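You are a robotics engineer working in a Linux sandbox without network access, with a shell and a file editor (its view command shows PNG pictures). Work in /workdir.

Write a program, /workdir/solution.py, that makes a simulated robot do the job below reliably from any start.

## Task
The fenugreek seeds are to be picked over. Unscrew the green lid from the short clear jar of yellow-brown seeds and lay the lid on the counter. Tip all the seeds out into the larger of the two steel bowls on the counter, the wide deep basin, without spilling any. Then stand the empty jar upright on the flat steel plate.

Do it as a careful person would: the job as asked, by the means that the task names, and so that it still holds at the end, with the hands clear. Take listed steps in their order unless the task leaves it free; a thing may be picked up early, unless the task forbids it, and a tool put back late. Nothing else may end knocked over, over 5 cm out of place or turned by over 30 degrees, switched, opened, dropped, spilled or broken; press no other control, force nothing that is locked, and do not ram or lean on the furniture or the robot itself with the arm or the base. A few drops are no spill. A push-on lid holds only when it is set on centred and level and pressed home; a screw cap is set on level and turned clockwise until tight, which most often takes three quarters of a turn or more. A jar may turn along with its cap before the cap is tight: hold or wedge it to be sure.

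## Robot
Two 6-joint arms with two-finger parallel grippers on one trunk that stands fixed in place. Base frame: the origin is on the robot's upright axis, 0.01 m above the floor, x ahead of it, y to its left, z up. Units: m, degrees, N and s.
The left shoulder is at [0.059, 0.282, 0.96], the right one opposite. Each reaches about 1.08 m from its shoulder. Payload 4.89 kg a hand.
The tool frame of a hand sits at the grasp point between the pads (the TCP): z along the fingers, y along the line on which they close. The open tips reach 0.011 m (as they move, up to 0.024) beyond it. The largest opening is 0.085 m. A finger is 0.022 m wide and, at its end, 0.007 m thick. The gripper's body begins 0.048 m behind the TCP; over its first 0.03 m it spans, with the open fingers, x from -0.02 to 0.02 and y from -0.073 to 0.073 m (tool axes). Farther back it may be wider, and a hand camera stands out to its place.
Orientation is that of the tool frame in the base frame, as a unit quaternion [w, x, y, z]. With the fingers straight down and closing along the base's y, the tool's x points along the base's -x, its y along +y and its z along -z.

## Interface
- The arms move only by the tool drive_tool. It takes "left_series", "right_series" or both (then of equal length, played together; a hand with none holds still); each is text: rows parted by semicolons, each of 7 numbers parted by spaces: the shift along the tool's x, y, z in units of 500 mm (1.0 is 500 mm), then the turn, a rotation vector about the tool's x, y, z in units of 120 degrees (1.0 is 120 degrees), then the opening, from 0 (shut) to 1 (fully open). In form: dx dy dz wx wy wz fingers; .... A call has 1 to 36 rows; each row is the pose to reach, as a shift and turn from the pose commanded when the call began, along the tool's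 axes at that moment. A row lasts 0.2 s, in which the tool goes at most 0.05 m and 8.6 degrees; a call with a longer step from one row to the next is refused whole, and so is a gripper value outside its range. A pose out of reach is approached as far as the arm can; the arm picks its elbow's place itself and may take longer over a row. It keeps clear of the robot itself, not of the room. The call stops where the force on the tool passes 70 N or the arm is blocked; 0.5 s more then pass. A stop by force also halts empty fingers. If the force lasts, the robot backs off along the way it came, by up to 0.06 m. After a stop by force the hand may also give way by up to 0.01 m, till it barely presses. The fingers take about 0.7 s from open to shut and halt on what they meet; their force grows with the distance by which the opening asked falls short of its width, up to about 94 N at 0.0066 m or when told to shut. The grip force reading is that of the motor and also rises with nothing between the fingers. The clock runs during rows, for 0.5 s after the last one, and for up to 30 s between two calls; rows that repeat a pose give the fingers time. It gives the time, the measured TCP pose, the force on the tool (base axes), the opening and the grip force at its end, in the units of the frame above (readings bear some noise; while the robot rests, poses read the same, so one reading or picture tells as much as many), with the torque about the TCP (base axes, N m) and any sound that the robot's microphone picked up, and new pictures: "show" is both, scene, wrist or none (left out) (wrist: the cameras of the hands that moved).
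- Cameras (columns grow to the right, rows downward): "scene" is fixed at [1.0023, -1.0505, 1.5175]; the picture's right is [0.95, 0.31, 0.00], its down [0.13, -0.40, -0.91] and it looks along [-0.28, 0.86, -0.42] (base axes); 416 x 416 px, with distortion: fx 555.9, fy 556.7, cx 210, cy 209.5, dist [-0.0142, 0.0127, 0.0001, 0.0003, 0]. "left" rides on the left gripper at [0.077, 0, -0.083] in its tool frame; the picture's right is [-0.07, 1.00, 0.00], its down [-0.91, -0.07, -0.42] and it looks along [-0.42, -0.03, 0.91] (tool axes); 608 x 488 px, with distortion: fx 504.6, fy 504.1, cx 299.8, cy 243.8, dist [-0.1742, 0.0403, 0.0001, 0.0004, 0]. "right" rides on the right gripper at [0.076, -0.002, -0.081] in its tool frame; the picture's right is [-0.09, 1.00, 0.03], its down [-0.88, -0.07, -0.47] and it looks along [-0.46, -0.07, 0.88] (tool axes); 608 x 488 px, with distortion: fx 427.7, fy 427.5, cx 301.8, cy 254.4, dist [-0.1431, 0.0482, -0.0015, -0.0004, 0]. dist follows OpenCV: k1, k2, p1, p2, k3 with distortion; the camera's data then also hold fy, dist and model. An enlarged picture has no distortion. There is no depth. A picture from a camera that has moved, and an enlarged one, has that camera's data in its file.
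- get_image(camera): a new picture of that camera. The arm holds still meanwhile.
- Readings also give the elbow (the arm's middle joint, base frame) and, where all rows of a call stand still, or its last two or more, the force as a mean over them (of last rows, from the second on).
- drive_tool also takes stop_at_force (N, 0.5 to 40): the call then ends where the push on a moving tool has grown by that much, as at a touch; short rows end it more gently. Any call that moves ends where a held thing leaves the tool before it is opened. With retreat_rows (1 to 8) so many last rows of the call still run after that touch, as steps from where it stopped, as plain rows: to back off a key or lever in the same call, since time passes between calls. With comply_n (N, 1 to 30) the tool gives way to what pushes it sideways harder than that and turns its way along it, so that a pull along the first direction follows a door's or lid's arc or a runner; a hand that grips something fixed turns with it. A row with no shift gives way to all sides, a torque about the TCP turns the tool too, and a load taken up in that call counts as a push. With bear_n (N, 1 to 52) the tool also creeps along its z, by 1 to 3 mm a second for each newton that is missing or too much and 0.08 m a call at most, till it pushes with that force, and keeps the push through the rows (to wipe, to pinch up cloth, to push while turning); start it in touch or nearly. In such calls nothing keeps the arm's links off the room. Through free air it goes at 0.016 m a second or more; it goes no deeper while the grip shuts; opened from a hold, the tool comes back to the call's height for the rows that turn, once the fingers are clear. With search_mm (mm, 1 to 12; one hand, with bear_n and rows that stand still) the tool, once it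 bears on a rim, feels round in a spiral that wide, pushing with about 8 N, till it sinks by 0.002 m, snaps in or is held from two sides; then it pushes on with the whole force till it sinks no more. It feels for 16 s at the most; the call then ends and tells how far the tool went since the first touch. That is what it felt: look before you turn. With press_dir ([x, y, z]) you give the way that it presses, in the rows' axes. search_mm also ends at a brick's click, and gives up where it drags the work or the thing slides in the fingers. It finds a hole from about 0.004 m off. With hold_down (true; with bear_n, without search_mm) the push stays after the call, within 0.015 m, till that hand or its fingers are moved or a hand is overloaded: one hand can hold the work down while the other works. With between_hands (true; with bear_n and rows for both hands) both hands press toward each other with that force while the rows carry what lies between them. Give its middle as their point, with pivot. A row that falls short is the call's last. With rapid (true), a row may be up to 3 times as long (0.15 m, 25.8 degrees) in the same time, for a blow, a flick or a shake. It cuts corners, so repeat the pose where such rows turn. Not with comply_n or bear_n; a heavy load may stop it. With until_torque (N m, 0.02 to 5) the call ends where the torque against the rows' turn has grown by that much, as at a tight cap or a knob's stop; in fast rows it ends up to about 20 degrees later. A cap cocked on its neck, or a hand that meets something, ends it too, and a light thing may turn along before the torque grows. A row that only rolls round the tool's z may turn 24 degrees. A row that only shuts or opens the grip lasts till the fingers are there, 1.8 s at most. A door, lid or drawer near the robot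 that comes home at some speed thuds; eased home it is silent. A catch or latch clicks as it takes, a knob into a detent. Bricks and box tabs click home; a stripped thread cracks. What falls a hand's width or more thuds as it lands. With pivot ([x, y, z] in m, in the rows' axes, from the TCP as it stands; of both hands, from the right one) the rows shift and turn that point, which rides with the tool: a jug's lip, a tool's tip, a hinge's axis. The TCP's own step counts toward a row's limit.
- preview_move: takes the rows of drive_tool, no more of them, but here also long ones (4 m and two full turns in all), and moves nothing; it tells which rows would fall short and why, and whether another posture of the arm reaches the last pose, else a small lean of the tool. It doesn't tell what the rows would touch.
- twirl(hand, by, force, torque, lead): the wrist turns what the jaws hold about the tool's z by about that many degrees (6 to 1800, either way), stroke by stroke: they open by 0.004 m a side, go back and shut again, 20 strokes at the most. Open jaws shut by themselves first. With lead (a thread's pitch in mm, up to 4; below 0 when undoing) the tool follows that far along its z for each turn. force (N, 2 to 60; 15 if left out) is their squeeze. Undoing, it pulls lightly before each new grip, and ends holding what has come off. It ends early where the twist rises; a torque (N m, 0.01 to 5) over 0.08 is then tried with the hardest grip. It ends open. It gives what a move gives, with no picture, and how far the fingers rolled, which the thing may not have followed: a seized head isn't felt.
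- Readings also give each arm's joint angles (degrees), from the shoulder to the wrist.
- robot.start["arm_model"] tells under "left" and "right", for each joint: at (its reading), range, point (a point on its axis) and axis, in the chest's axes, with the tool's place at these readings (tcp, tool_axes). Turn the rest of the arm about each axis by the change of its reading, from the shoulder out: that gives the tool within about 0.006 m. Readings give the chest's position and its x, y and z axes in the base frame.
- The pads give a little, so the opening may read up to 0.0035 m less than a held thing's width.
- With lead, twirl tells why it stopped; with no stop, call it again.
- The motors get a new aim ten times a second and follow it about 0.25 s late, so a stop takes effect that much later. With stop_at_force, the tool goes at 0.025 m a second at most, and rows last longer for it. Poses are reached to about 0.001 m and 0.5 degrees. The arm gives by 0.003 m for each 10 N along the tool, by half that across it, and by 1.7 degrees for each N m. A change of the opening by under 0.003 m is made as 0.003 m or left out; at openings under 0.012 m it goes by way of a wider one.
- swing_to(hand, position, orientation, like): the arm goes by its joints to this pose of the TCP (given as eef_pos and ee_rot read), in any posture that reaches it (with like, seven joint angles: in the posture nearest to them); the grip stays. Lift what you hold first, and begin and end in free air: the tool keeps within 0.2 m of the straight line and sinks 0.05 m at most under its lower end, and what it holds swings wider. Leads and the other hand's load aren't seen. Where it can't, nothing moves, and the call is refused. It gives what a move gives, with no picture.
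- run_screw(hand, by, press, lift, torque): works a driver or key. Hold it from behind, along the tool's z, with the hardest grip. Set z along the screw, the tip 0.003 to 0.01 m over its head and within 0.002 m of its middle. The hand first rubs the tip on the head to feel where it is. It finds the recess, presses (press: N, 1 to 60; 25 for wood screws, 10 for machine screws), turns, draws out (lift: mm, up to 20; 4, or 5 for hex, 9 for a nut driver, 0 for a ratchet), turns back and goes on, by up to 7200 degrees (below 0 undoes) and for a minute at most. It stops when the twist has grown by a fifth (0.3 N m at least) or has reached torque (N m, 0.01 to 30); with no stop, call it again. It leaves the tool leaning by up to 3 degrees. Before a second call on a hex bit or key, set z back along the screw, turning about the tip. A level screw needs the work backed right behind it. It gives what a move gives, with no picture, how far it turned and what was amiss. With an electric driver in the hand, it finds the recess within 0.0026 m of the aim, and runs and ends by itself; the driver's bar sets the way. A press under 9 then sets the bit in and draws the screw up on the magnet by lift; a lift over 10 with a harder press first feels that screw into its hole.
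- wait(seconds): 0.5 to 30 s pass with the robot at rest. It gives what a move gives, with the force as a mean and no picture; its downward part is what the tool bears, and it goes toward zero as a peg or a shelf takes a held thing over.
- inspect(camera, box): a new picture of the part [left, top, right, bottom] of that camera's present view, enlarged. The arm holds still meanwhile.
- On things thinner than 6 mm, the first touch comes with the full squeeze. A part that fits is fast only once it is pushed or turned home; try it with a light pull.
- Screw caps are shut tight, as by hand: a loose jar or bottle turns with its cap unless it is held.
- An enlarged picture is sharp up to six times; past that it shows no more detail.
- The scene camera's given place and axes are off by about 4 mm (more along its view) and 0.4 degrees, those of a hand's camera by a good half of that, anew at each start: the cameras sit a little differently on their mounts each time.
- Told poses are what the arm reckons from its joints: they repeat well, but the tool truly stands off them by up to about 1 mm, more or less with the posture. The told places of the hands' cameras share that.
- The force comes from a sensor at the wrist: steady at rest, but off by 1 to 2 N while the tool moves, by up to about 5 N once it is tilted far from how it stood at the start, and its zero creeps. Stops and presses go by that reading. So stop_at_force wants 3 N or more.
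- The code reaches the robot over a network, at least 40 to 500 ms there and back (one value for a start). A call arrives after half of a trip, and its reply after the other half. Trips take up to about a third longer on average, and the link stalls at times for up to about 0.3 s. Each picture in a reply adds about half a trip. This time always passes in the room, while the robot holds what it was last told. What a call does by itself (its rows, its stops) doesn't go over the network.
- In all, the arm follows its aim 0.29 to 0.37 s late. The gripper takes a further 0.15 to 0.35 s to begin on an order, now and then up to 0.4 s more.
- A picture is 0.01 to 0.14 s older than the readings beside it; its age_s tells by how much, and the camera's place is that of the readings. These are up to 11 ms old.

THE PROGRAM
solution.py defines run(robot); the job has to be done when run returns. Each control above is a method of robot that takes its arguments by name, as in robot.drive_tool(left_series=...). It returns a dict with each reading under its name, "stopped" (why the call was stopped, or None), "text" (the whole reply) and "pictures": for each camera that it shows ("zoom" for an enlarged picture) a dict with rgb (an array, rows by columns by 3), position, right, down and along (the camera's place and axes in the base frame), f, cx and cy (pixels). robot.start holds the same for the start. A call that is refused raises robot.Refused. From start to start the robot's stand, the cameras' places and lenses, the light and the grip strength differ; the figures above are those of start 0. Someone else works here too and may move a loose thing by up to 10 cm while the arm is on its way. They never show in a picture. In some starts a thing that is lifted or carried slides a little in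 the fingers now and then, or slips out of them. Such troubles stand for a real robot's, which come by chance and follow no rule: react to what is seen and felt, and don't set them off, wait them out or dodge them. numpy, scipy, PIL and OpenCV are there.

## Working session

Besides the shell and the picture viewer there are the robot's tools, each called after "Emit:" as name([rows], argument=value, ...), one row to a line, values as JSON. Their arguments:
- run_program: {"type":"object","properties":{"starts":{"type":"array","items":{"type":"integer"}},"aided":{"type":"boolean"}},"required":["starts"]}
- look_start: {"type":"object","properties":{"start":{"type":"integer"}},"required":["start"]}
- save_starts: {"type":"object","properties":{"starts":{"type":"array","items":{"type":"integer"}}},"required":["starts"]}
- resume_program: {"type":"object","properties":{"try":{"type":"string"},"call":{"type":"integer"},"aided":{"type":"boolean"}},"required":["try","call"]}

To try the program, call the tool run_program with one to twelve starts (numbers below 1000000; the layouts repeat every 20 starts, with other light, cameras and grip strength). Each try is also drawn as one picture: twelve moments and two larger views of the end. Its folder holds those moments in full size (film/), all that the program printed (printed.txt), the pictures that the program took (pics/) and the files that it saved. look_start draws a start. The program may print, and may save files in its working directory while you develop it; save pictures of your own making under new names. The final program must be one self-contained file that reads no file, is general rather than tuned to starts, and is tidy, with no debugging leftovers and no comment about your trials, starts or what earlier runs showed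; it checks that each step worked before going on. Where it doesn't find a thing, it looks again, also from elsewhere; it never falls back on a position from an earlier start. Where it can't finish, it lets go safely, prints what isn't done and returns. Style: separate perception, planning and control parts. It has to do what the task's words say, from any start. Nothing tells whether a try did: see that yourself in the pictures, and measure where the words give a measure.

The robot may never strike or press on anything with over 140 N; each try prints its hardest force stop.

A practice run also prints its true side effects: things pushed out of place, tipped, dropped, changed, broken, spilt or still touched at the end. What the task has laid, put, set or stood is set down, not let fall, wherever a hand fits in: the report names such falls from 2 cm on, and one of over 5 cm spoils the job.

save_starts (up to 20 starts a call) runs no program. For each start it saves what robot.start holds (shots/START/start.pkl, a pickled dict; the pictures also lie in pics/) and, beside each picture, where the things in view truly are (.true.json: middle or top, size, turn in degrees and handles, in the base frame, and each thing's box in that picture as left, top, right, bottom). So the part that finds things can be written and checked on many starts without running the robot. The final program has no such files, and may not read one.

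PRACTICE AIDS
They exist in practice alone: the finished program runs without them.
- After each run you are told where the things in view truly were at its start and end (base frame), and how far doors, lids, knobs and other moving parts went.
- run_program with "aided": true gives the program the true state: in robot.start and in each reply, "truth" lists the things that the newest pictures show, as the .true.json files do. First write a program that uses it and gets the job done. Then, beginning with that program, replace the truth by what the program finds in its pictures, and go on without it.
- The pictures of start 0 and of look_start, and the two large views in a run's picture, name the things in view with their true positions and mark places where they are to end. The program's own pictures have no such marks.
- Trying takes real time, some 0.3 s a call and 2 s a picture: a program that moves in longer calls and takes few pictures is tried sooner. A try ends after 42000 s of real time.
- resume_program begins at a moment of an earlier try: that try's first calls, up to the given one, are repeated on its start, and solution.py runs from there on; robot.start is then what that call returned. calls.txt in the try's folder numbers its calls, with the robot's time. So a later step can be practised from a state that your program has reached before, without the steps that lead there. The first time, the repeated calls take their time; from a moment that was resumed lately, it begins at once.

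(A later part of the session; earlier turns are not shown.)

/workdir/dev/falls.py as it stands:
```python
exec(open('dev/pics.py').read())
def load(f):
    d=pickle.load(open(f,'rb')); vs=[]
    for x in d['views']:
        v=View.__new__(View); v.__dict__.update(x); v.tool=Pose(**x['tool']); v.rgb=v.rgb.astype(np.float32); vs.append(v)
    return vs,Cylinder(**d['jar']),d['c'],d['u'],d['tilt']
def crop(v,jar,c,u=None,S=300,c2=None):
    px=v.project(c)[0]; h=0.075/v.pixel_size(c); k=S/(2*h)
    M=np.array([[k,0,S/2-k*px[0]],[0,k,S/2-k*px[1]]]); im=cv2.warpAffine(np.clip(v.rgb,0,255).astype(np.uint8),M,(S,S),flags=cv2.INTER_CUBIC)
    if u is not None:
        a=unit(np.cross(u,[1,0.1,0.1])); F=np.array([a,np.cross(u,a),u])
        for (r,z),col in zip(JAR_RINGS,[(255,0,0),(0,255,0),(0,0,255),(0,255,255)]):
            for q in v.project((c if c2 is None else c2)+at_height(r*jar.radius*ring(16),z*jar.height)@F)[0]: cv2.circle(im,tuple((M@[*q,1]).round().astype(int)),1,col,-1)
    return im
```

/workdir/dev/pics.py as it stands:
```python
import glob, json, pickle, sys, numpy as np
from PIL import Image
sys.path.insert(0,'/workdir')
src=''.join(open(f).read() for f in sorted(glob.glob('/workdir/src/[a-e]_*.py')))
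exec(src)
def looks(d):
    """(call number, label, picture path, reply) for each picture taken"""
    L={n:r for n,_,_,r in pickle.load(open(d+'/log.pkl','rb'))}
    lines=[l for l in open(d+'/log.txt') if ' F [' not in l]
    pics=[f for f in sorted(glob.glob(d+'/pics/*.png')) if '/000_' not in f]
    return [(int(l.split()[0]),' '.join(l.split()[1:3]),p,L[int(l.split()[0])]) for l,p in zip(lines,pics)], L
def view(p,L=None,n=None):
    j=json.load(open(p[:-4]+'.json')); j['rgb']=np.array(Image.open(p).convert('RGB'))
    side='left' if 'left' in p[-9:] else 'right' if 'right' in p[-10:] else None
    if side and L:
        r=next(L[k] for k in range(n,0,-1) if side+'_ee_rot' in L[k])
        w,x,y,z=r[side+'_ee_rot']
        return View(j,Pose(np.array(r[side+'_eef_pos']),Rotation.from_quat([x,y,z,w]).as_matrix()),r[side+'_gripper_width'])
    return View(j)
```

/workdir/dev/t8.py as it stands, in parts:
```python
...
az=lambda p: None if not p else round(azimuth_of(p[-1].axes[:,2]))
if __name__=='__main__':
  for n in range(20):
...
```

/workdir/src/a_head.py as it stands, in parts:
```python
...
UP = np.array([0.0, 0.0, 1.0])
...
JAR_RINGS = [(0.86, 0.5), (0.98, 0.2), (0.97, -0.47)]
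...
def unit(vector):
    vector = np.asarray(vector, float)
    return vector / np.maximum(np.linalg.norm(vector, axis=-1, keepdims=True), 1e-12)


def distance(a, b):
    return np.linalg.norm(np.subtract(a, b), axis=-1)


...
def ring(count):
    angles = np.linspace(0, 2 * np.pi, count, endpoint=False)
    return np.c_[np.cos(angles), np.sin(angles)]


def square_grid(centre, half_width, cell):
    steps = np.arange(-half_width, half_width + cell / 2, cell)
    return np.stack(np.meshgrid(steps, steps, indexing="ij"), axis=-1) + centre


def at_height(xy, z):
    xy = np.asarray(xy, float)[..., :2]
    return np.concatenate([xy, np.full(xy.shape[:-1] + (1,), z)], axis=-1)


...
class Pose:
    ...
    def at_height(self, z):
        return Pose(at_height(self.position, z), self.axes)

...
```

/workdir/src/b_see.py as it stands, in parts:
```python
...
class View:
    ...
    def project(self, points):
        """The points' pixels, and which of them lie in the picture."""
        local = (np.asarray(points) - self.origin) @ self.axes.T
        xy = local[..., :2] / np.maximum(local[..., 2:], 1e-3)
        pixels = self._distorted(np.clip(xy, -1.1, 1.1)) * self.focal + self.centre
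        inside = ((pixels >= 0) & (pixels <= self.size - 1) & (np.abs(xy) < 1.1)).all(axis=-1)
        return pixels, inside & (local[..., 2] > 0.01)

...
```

View /workdir/dev/a.png

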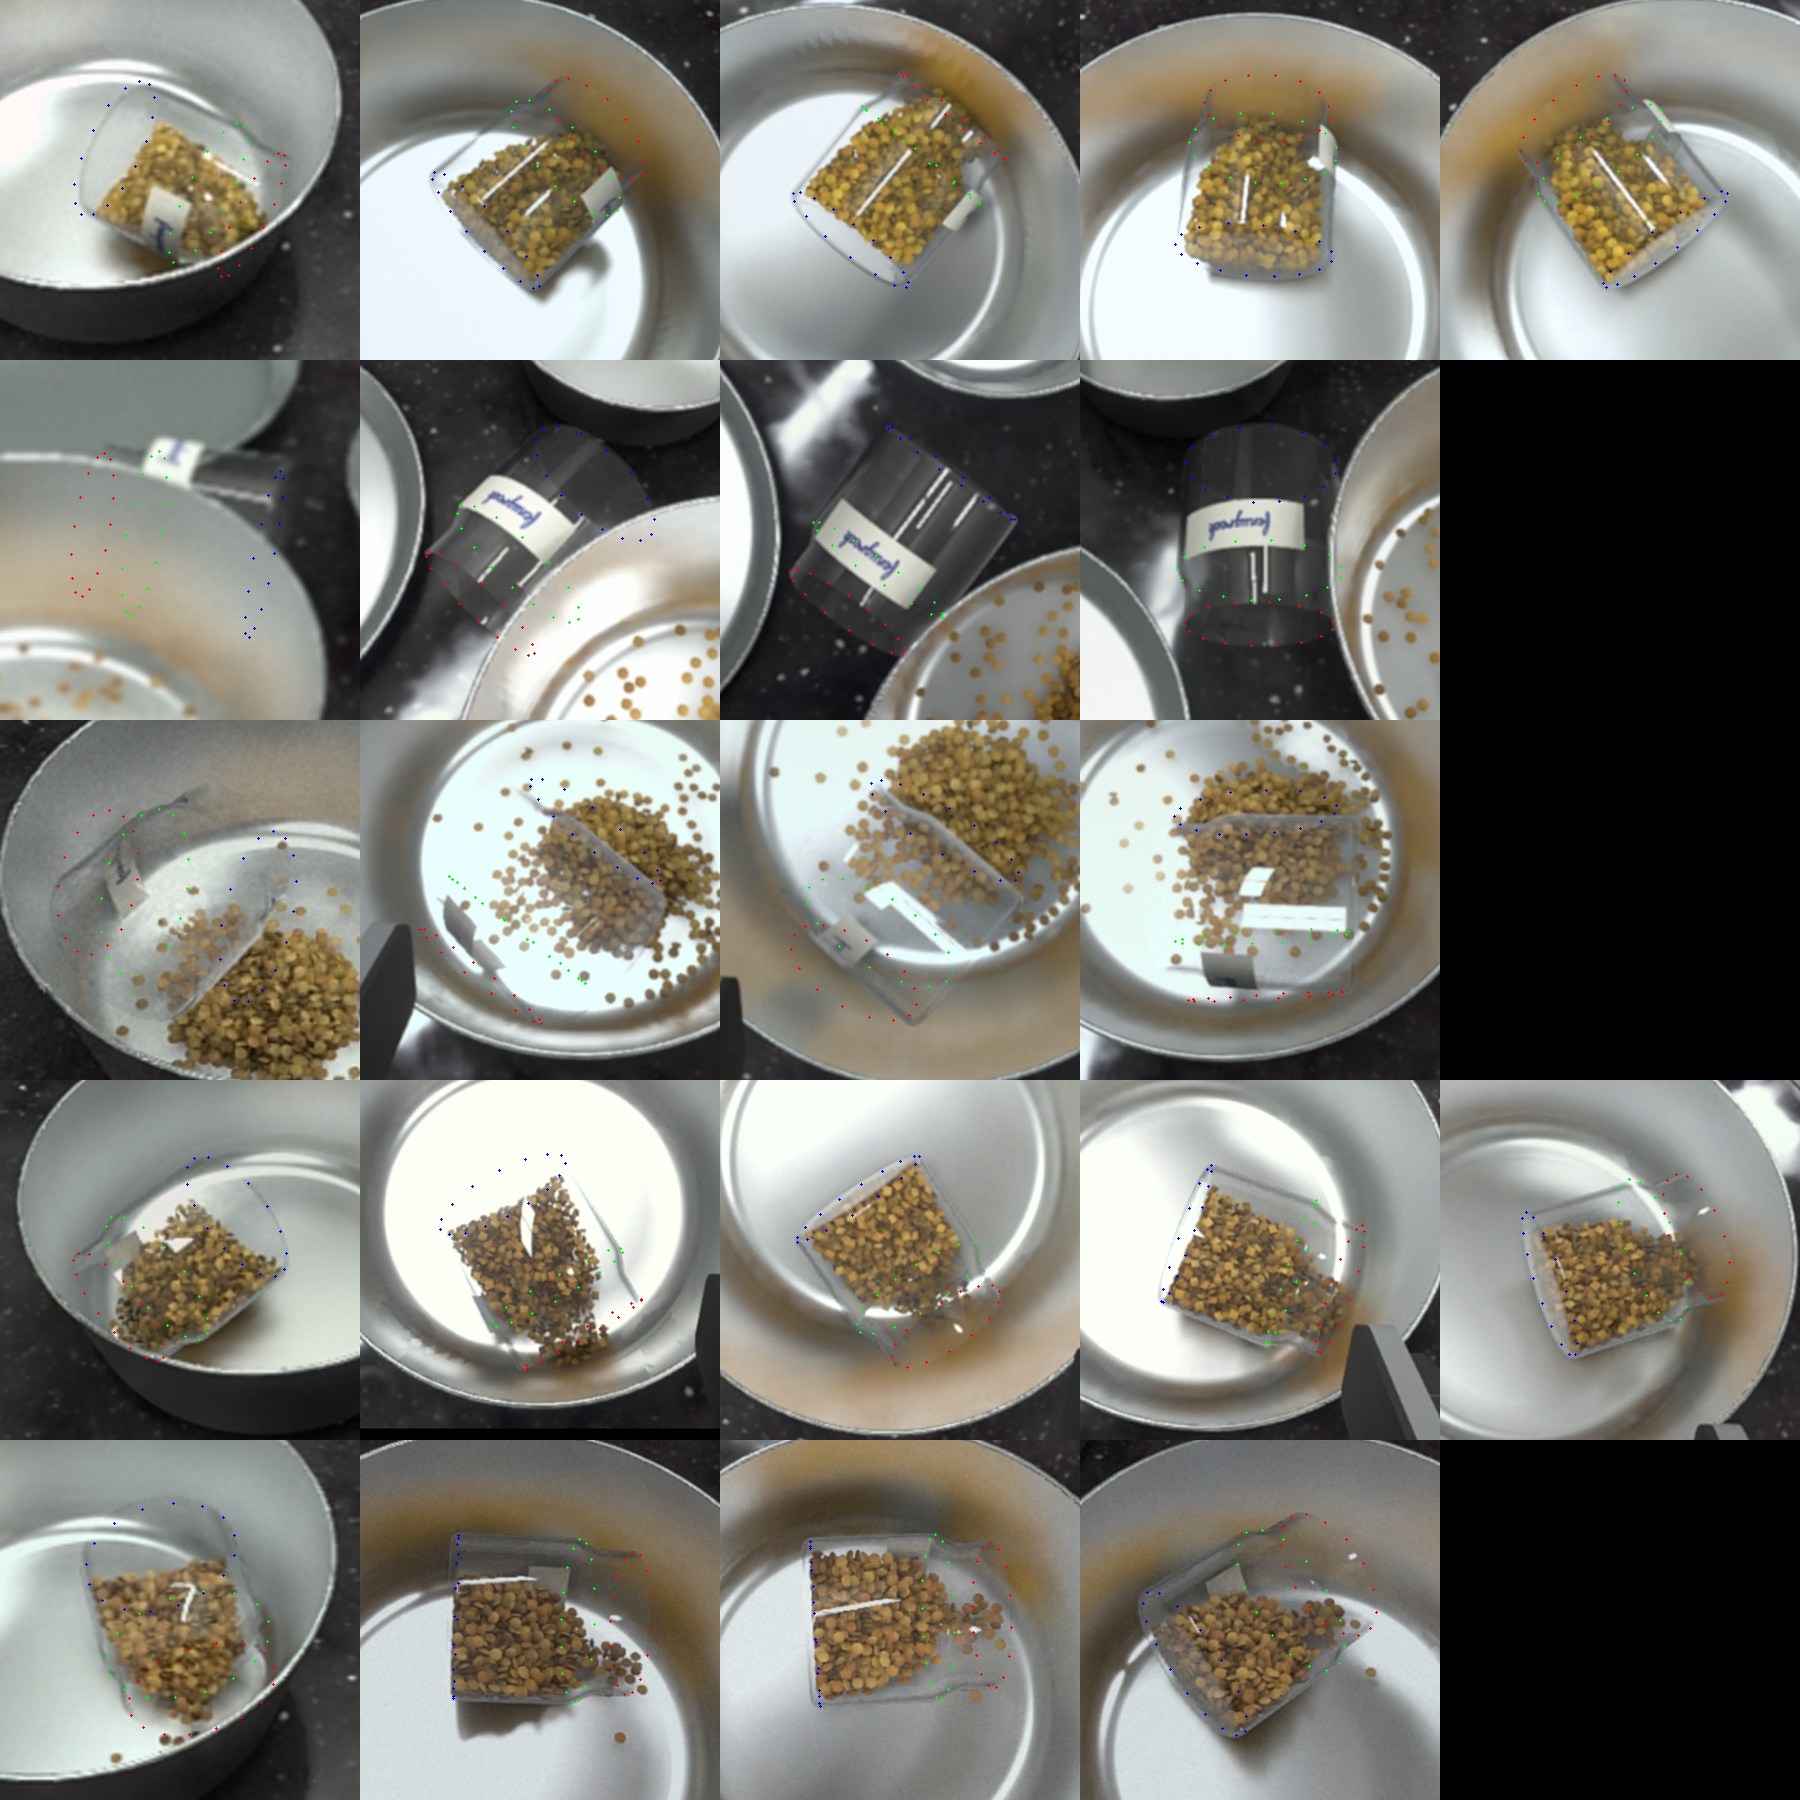

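```bash
cd /workdir && nproc && cat > dev/t13.py <<'E'
exec(open('dev/falls.py').read())
import time
from multiprocessing import Pool
np.set_printoptions(suppress=True,precision=2,linewidth=250)
OPT=eval('dict(%s)'%(sys.argv[1] if len(sys.argv)>1 else ''))
def grain_of(view, blur):
    image=np.log(view.grey+25); image=cv2.GaussianBlur(image,(0,0),1.0)-OPT.get('hp',1)*cv2.GaussianBlur(image,(0,0),OPT.get('hs',3.0))
    slope = cv2.Sobel(image, cv2.CV_32F, 1, 0) + 1j * cv2.Sobel(image, cv2.CV_32F, 0, 1)
    g=ndimage.gaussian_filter(slope ** 2, 1.2) / (ndimage.gaussian_filter(np.abs(slope) ** 2, 1.2) + OPT.get('eps',3e-4))
    return ndimage.gaussian_filter(g,blur)-OPT.get('sub',0)*ndimage.gaussian_filter(g,OPT.get('ss',10))
def glass_scores(view, grain, jar, middles, axes):
    rings = np.concatenate([at_height(radius * ring(n), z) for (radius, z),n in zip(JAR_RINGS,OPT.get('nr',(14,14,14)))])
    zs=np.linspace(-0.45,0.48,OPT.get('ns',14)); prof=lambda z:np.interp(z,[0.19,0.32],[0.99,0.86])
    sides=np.array([(x*prof(z),0,z) for x in (1,-1) for z in zs]); s2=np.array([(x*prof(z),0,z) for x in (1,-1) for z in zs+0.01])
    outline = np.r_[rings, sides] * [jar.radius, jar.radius, jar.height]
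    along = np.r_[unit(np.cross(UP, rings)), unit((s2-sides)*[jar.radius, jar.radius, jar.height])]
    across = unit(np.cross(axes, middles - view.origin))
    frames = np.stack(np.broadcast_arrays(across, np.cross(axes, across), axes), axis=1)
    pixels, inside = view.project(middles[:, None] + outline @ frames)
    tangents = unit(view.project(middles[:, None] + (outline + 0.001 * along) @ frames)[0] - pixels) @ [1, 1j]
    columns, rows = np.moveaxis(np.rint(pixels * inside[..., None]).astype(int), -1, 0)
    return -((grain[rows, columns] * tangents.conj() ** 2).real * inside).mean(axis=1)
def search(views,jar,middles,axes,stages):
    random=np.random.default_rng(0); G={}
    for blur,keep,spread in stages:
        if blur not in G: G[blur]=[grain_of(v,blur) for v in views]
        scores=np.mean([glass_scores(v,g,jar,middles,axes) for v,g in zip(views,G[blur])],0)
        best=np.argsort(-scores)[:keep]; top=middles[best[0]],axes[best[0]],scores[best[0]]
        pick=np.resize(best,3000); noise=spread*random.normal(size=(2,3000,3))*(np.arange(3000)>=keep)[:,None]
        middles,axes=middles[pick]+noise[0],unit(axes[pick]+noise[1]/jar.radius*1.5)
    return top
def one(f):
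    vs,jar,c,u,t=load(f); t0=time.time()
    if distance(c[:2],jar.xy)>0.12: return ''
    places=square_grid(jar.xy+0.003,0.11,0.006).reshape(-1,2)
    A=np.r_[[UP],at_height(ring(24),0.0)]
    axes=np.repeat(A,len(places),0); middles=np.c_[np.tile(places,(len(A),1)),jar.foot+0.003+np.where(axes[:,2]>0.5,jar.height/2,jar.radius)]
    st=[(3,600,0.003),(2,200,0.002),(1.5,50,0.0015),(1.5,15,0.001),(1.5,1,0)]
    m,a,s=search(vs,jar,middles,axes,st); t0=time.time()-t0
    far=distance(middles,c)>0.03
    fs=search(vs,jar,middles[far],axes[far],st)
    flip=search(vs,jar,m[None],-a[None],[(1.5,1,0.002)]+st[2:])
    return '%s tilt %3d -> %3.0f err %2.0f mm %3.0f deg score %.2f flipped %.2f elsewhere %.2f (%.0f mm, tilt %.0f) %.0fs\n'%(f[14:-4],t,np.degrees(np.arccos(a[2])),1000*distance(m,c),np.degrees(np.arccos(a@u)),s,flip[2],fs[2],1000*distance(fs[0],c),np.degrees(np.arccos(fs[1][2])),t0)
cv2.setNumThreads(1)
if __name__=='__main__':
    fs=sorted(glob.glob('runs/*/fall*.pkl')); keep=[]; last=None
    for f in fs:
        d=pickle.load(open(f,'rb')); 
        if distance(d['c'][:2],d['jar']['xy'])<0.12 and (last is None or distance(last,d['c'])>0.008) and (d['tilt']>5 or OPT.get('all')): keep.append(f); last=d['c']
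    print(OPT); print(''.join(Pool(4).map(one,keep)))
E
export OMP_NUM_THREADS=1; python dev/t13.py "hp=0,all=1"; python dev/t13.py "hp=1";  python dev/t13.py "hp=0,sub=1"; python dev/t13.py "hp=1,sub=1"
```

```text
2
{'hp': 0, 'all': 1}
5000/fall1 tilt  90 ->  92 err  3 mm   2 deg score 0.42 flipped 0.35 elsewhere 0.32 (85 mm, tilt 57) 12s
5101/fall1 tilt   0 ->   3 err  4 mm   3 deg score 0.59 flipped 0.57 elsewhere 0.26 (32 mm, tilt 104) 11s
5101/fall2 tilt   0 ->   2 err  2 mm   2 deg score 0.58 flipped 0.53 elsewhere 0.32 (71 mm, tilt 31) 11s
5101/fall4 tilt  90 ->   0 err 872 mm  90 deg score 0.00 flipped 0.00 elsewhere 0.00 (872 mm, tilt 0) 3s
5202/fall1 tilt   0 ->  11 err  2 mm  11 deg score 0.54 flipped 0.50 elsewhere 0.39 (17 mm, tilt 25) 11s
5202/fall2 tilt   0 ->   6 err  5 mm   6 deg score 0.57 flipped 0.51 elsewhere 0.30 (87 mm, tilt 40) 11s
5202/fall4 tilt  90 ->  52 err 109 mm  60 deg score 0.41 flipped 0.44 elsewhere 0.39 (105 mm, tilt 127) 10s
5305/fall1 tilt   0 ->   0 err  0 mm   0 deg score 0.60 flipped 0.54 elsewhere 0.28 (23 mm, tilt 85) 11s
5305/fall2 tilt   0 ->   2 err  8 mm   2 deg score 0.54 flipped 0.53 elsewhere 0.36 (77 mm, tilt 20) 9s
5305/fall3 tilt  99 -> 106 err  1 mm  94 deg score 0.34 flipped 0.33 elsewhere 0.28 (69 mm, tilt 54) 9s
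5408/fall1 tilt   0 ->   5 err  2 mm   5 deg score 0.55 flipped 0.49 elsewhere 0.31 (56 mm, tilt 13) 12s
5408/fall2 tilt  90 ->  86 err  3 mm   4 deg score 0.40 flipped 0.31 elsewhere 0.32 (71 mm, tilt 130) 11s
5510/fall1 tilt   0 ->   7 err  1 mm   7 deg score 0.53 flipped 0.48 elsewhere 0.34 (34 mm, tilt 23) 9s
5510/fall2 tilt  90 ->  90 err  1 mm   0 deg score 0.44 flipped 0.30 elsewhere 0.36 (71 mm, tilt 50) 9s
5510/fall4 tilt   0 ->   1 err  7 mm   1 deg score 0.52 flipped 0.42 elsewhere 0.40 (31 mm, tilt 128) 4s

{'hp': 1}
5000/fall1 tilt  90 ->  92 err  4 mm   2 deg score 0.46 flipped 0.37 elsewhere 0.38 (17 mm, tilt 80) 11s
5101/fall4 tilt  90 ->   0 err 872 mm  90 deg score 0.00 flipped 0.00 elsewhere 0.00 (872 mm, tilt 0) 2s
5202/fall4 tilt  90 ->  41 err 111 mm  52 deg score 0.40 flipped 0.41 elsewhere 0.39 (111 mm, tilt 53) 10s
5305/fall3 tilt  99 -> 103 err  1 mm  96 deg score 0.37 flipped 0.32 elsewhere 0.28 (148 mm, tilt 63) 10s
5408/fall2 tilt  90 ->  87 err  3 mm   3 deg score 0.42 flipped 0.30 elsewhere 0.32 (67 mm, tilt 55) 12s
5510/fall2 tilt  90 ->  90 err  2 mm   0 deg score 0.43 flipped 0.34 elsewhere 0.32 (23 mm, tilt 87) 5s

{'hp': 0, 'sub': 1}
5000/fall1 tilt  90 ->  89 err  3 mm   1 deg score 0.24 flipped 0.20 elsewhere 0.15 (24 mm, tilt 92) 11s
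5101/fall4 tilt  90 ->   0 err 872 mm  90 deg score 0.00 flipped 0.00 elsewhere 0.00 (872 mm, tilt 0) 2s
5202/fall4 tilt  90 ->  91 err  1 mm   1 deg score 0.23 flipped 0.14 elsewhere 0.17 (39 mm, tilt 104) 9s
5305/fall3 tilt  99 -> 100 err  3 mm  97 deg score 0.18 flipped 0.16 elsewhere 0.11 (42 mm, tilt 85) 9s
5408/fall2 tilt  90 ->  85 err  2 mm   5 deg score 0.20 flipped 0.15 elsewhere 0.11 (192 mm, tilt 122) 11s
5510/fall2 tilt  90 ->  89 err  2 mm   1 deg score 0.26 flipped 0.18 elsewhere 0.14 (117 mm, tilt 102) 5s

{'hp': 1, 'sub': 1}
5000/fall1 tilt  90 ->  91 err  4 mm   1 deg score 0.26 flipped 0.20 elsewhere 0.21 (20 mm, tilt 92) 11s
5101/fall4 tilt  90 ->   0 err 872 mm  90 deg score 0.00 flipped 0.00 elsewhere 0.00 (872 mm, tilt 0) 3s
5202/fall4 tilt  90 ->  90 err  1 mm   0 deg score 0.20 flipped 0.14 elsewhere 0.16 (49 mm, tilt 104) 9s
5305/fall3 tilt  99 ->  99 err  3 mm  97 deg score 0.22 flipped 0.17 elsewhere 0.11 (131 mm, tilt 72) 9s
5408/fall2 tilt  90 ->  91 err  1 mm   1 deg score 0.24 flipped 0.16 elsewhere 0.17 (22 mm, tilt 89) 11s
5510/fall2 tilt  90 ->  91 err  3 mm   3 deg score 0.25 flipped 0.19 elsewhere 0.19 (23 mm, tilt 91) 5s
```

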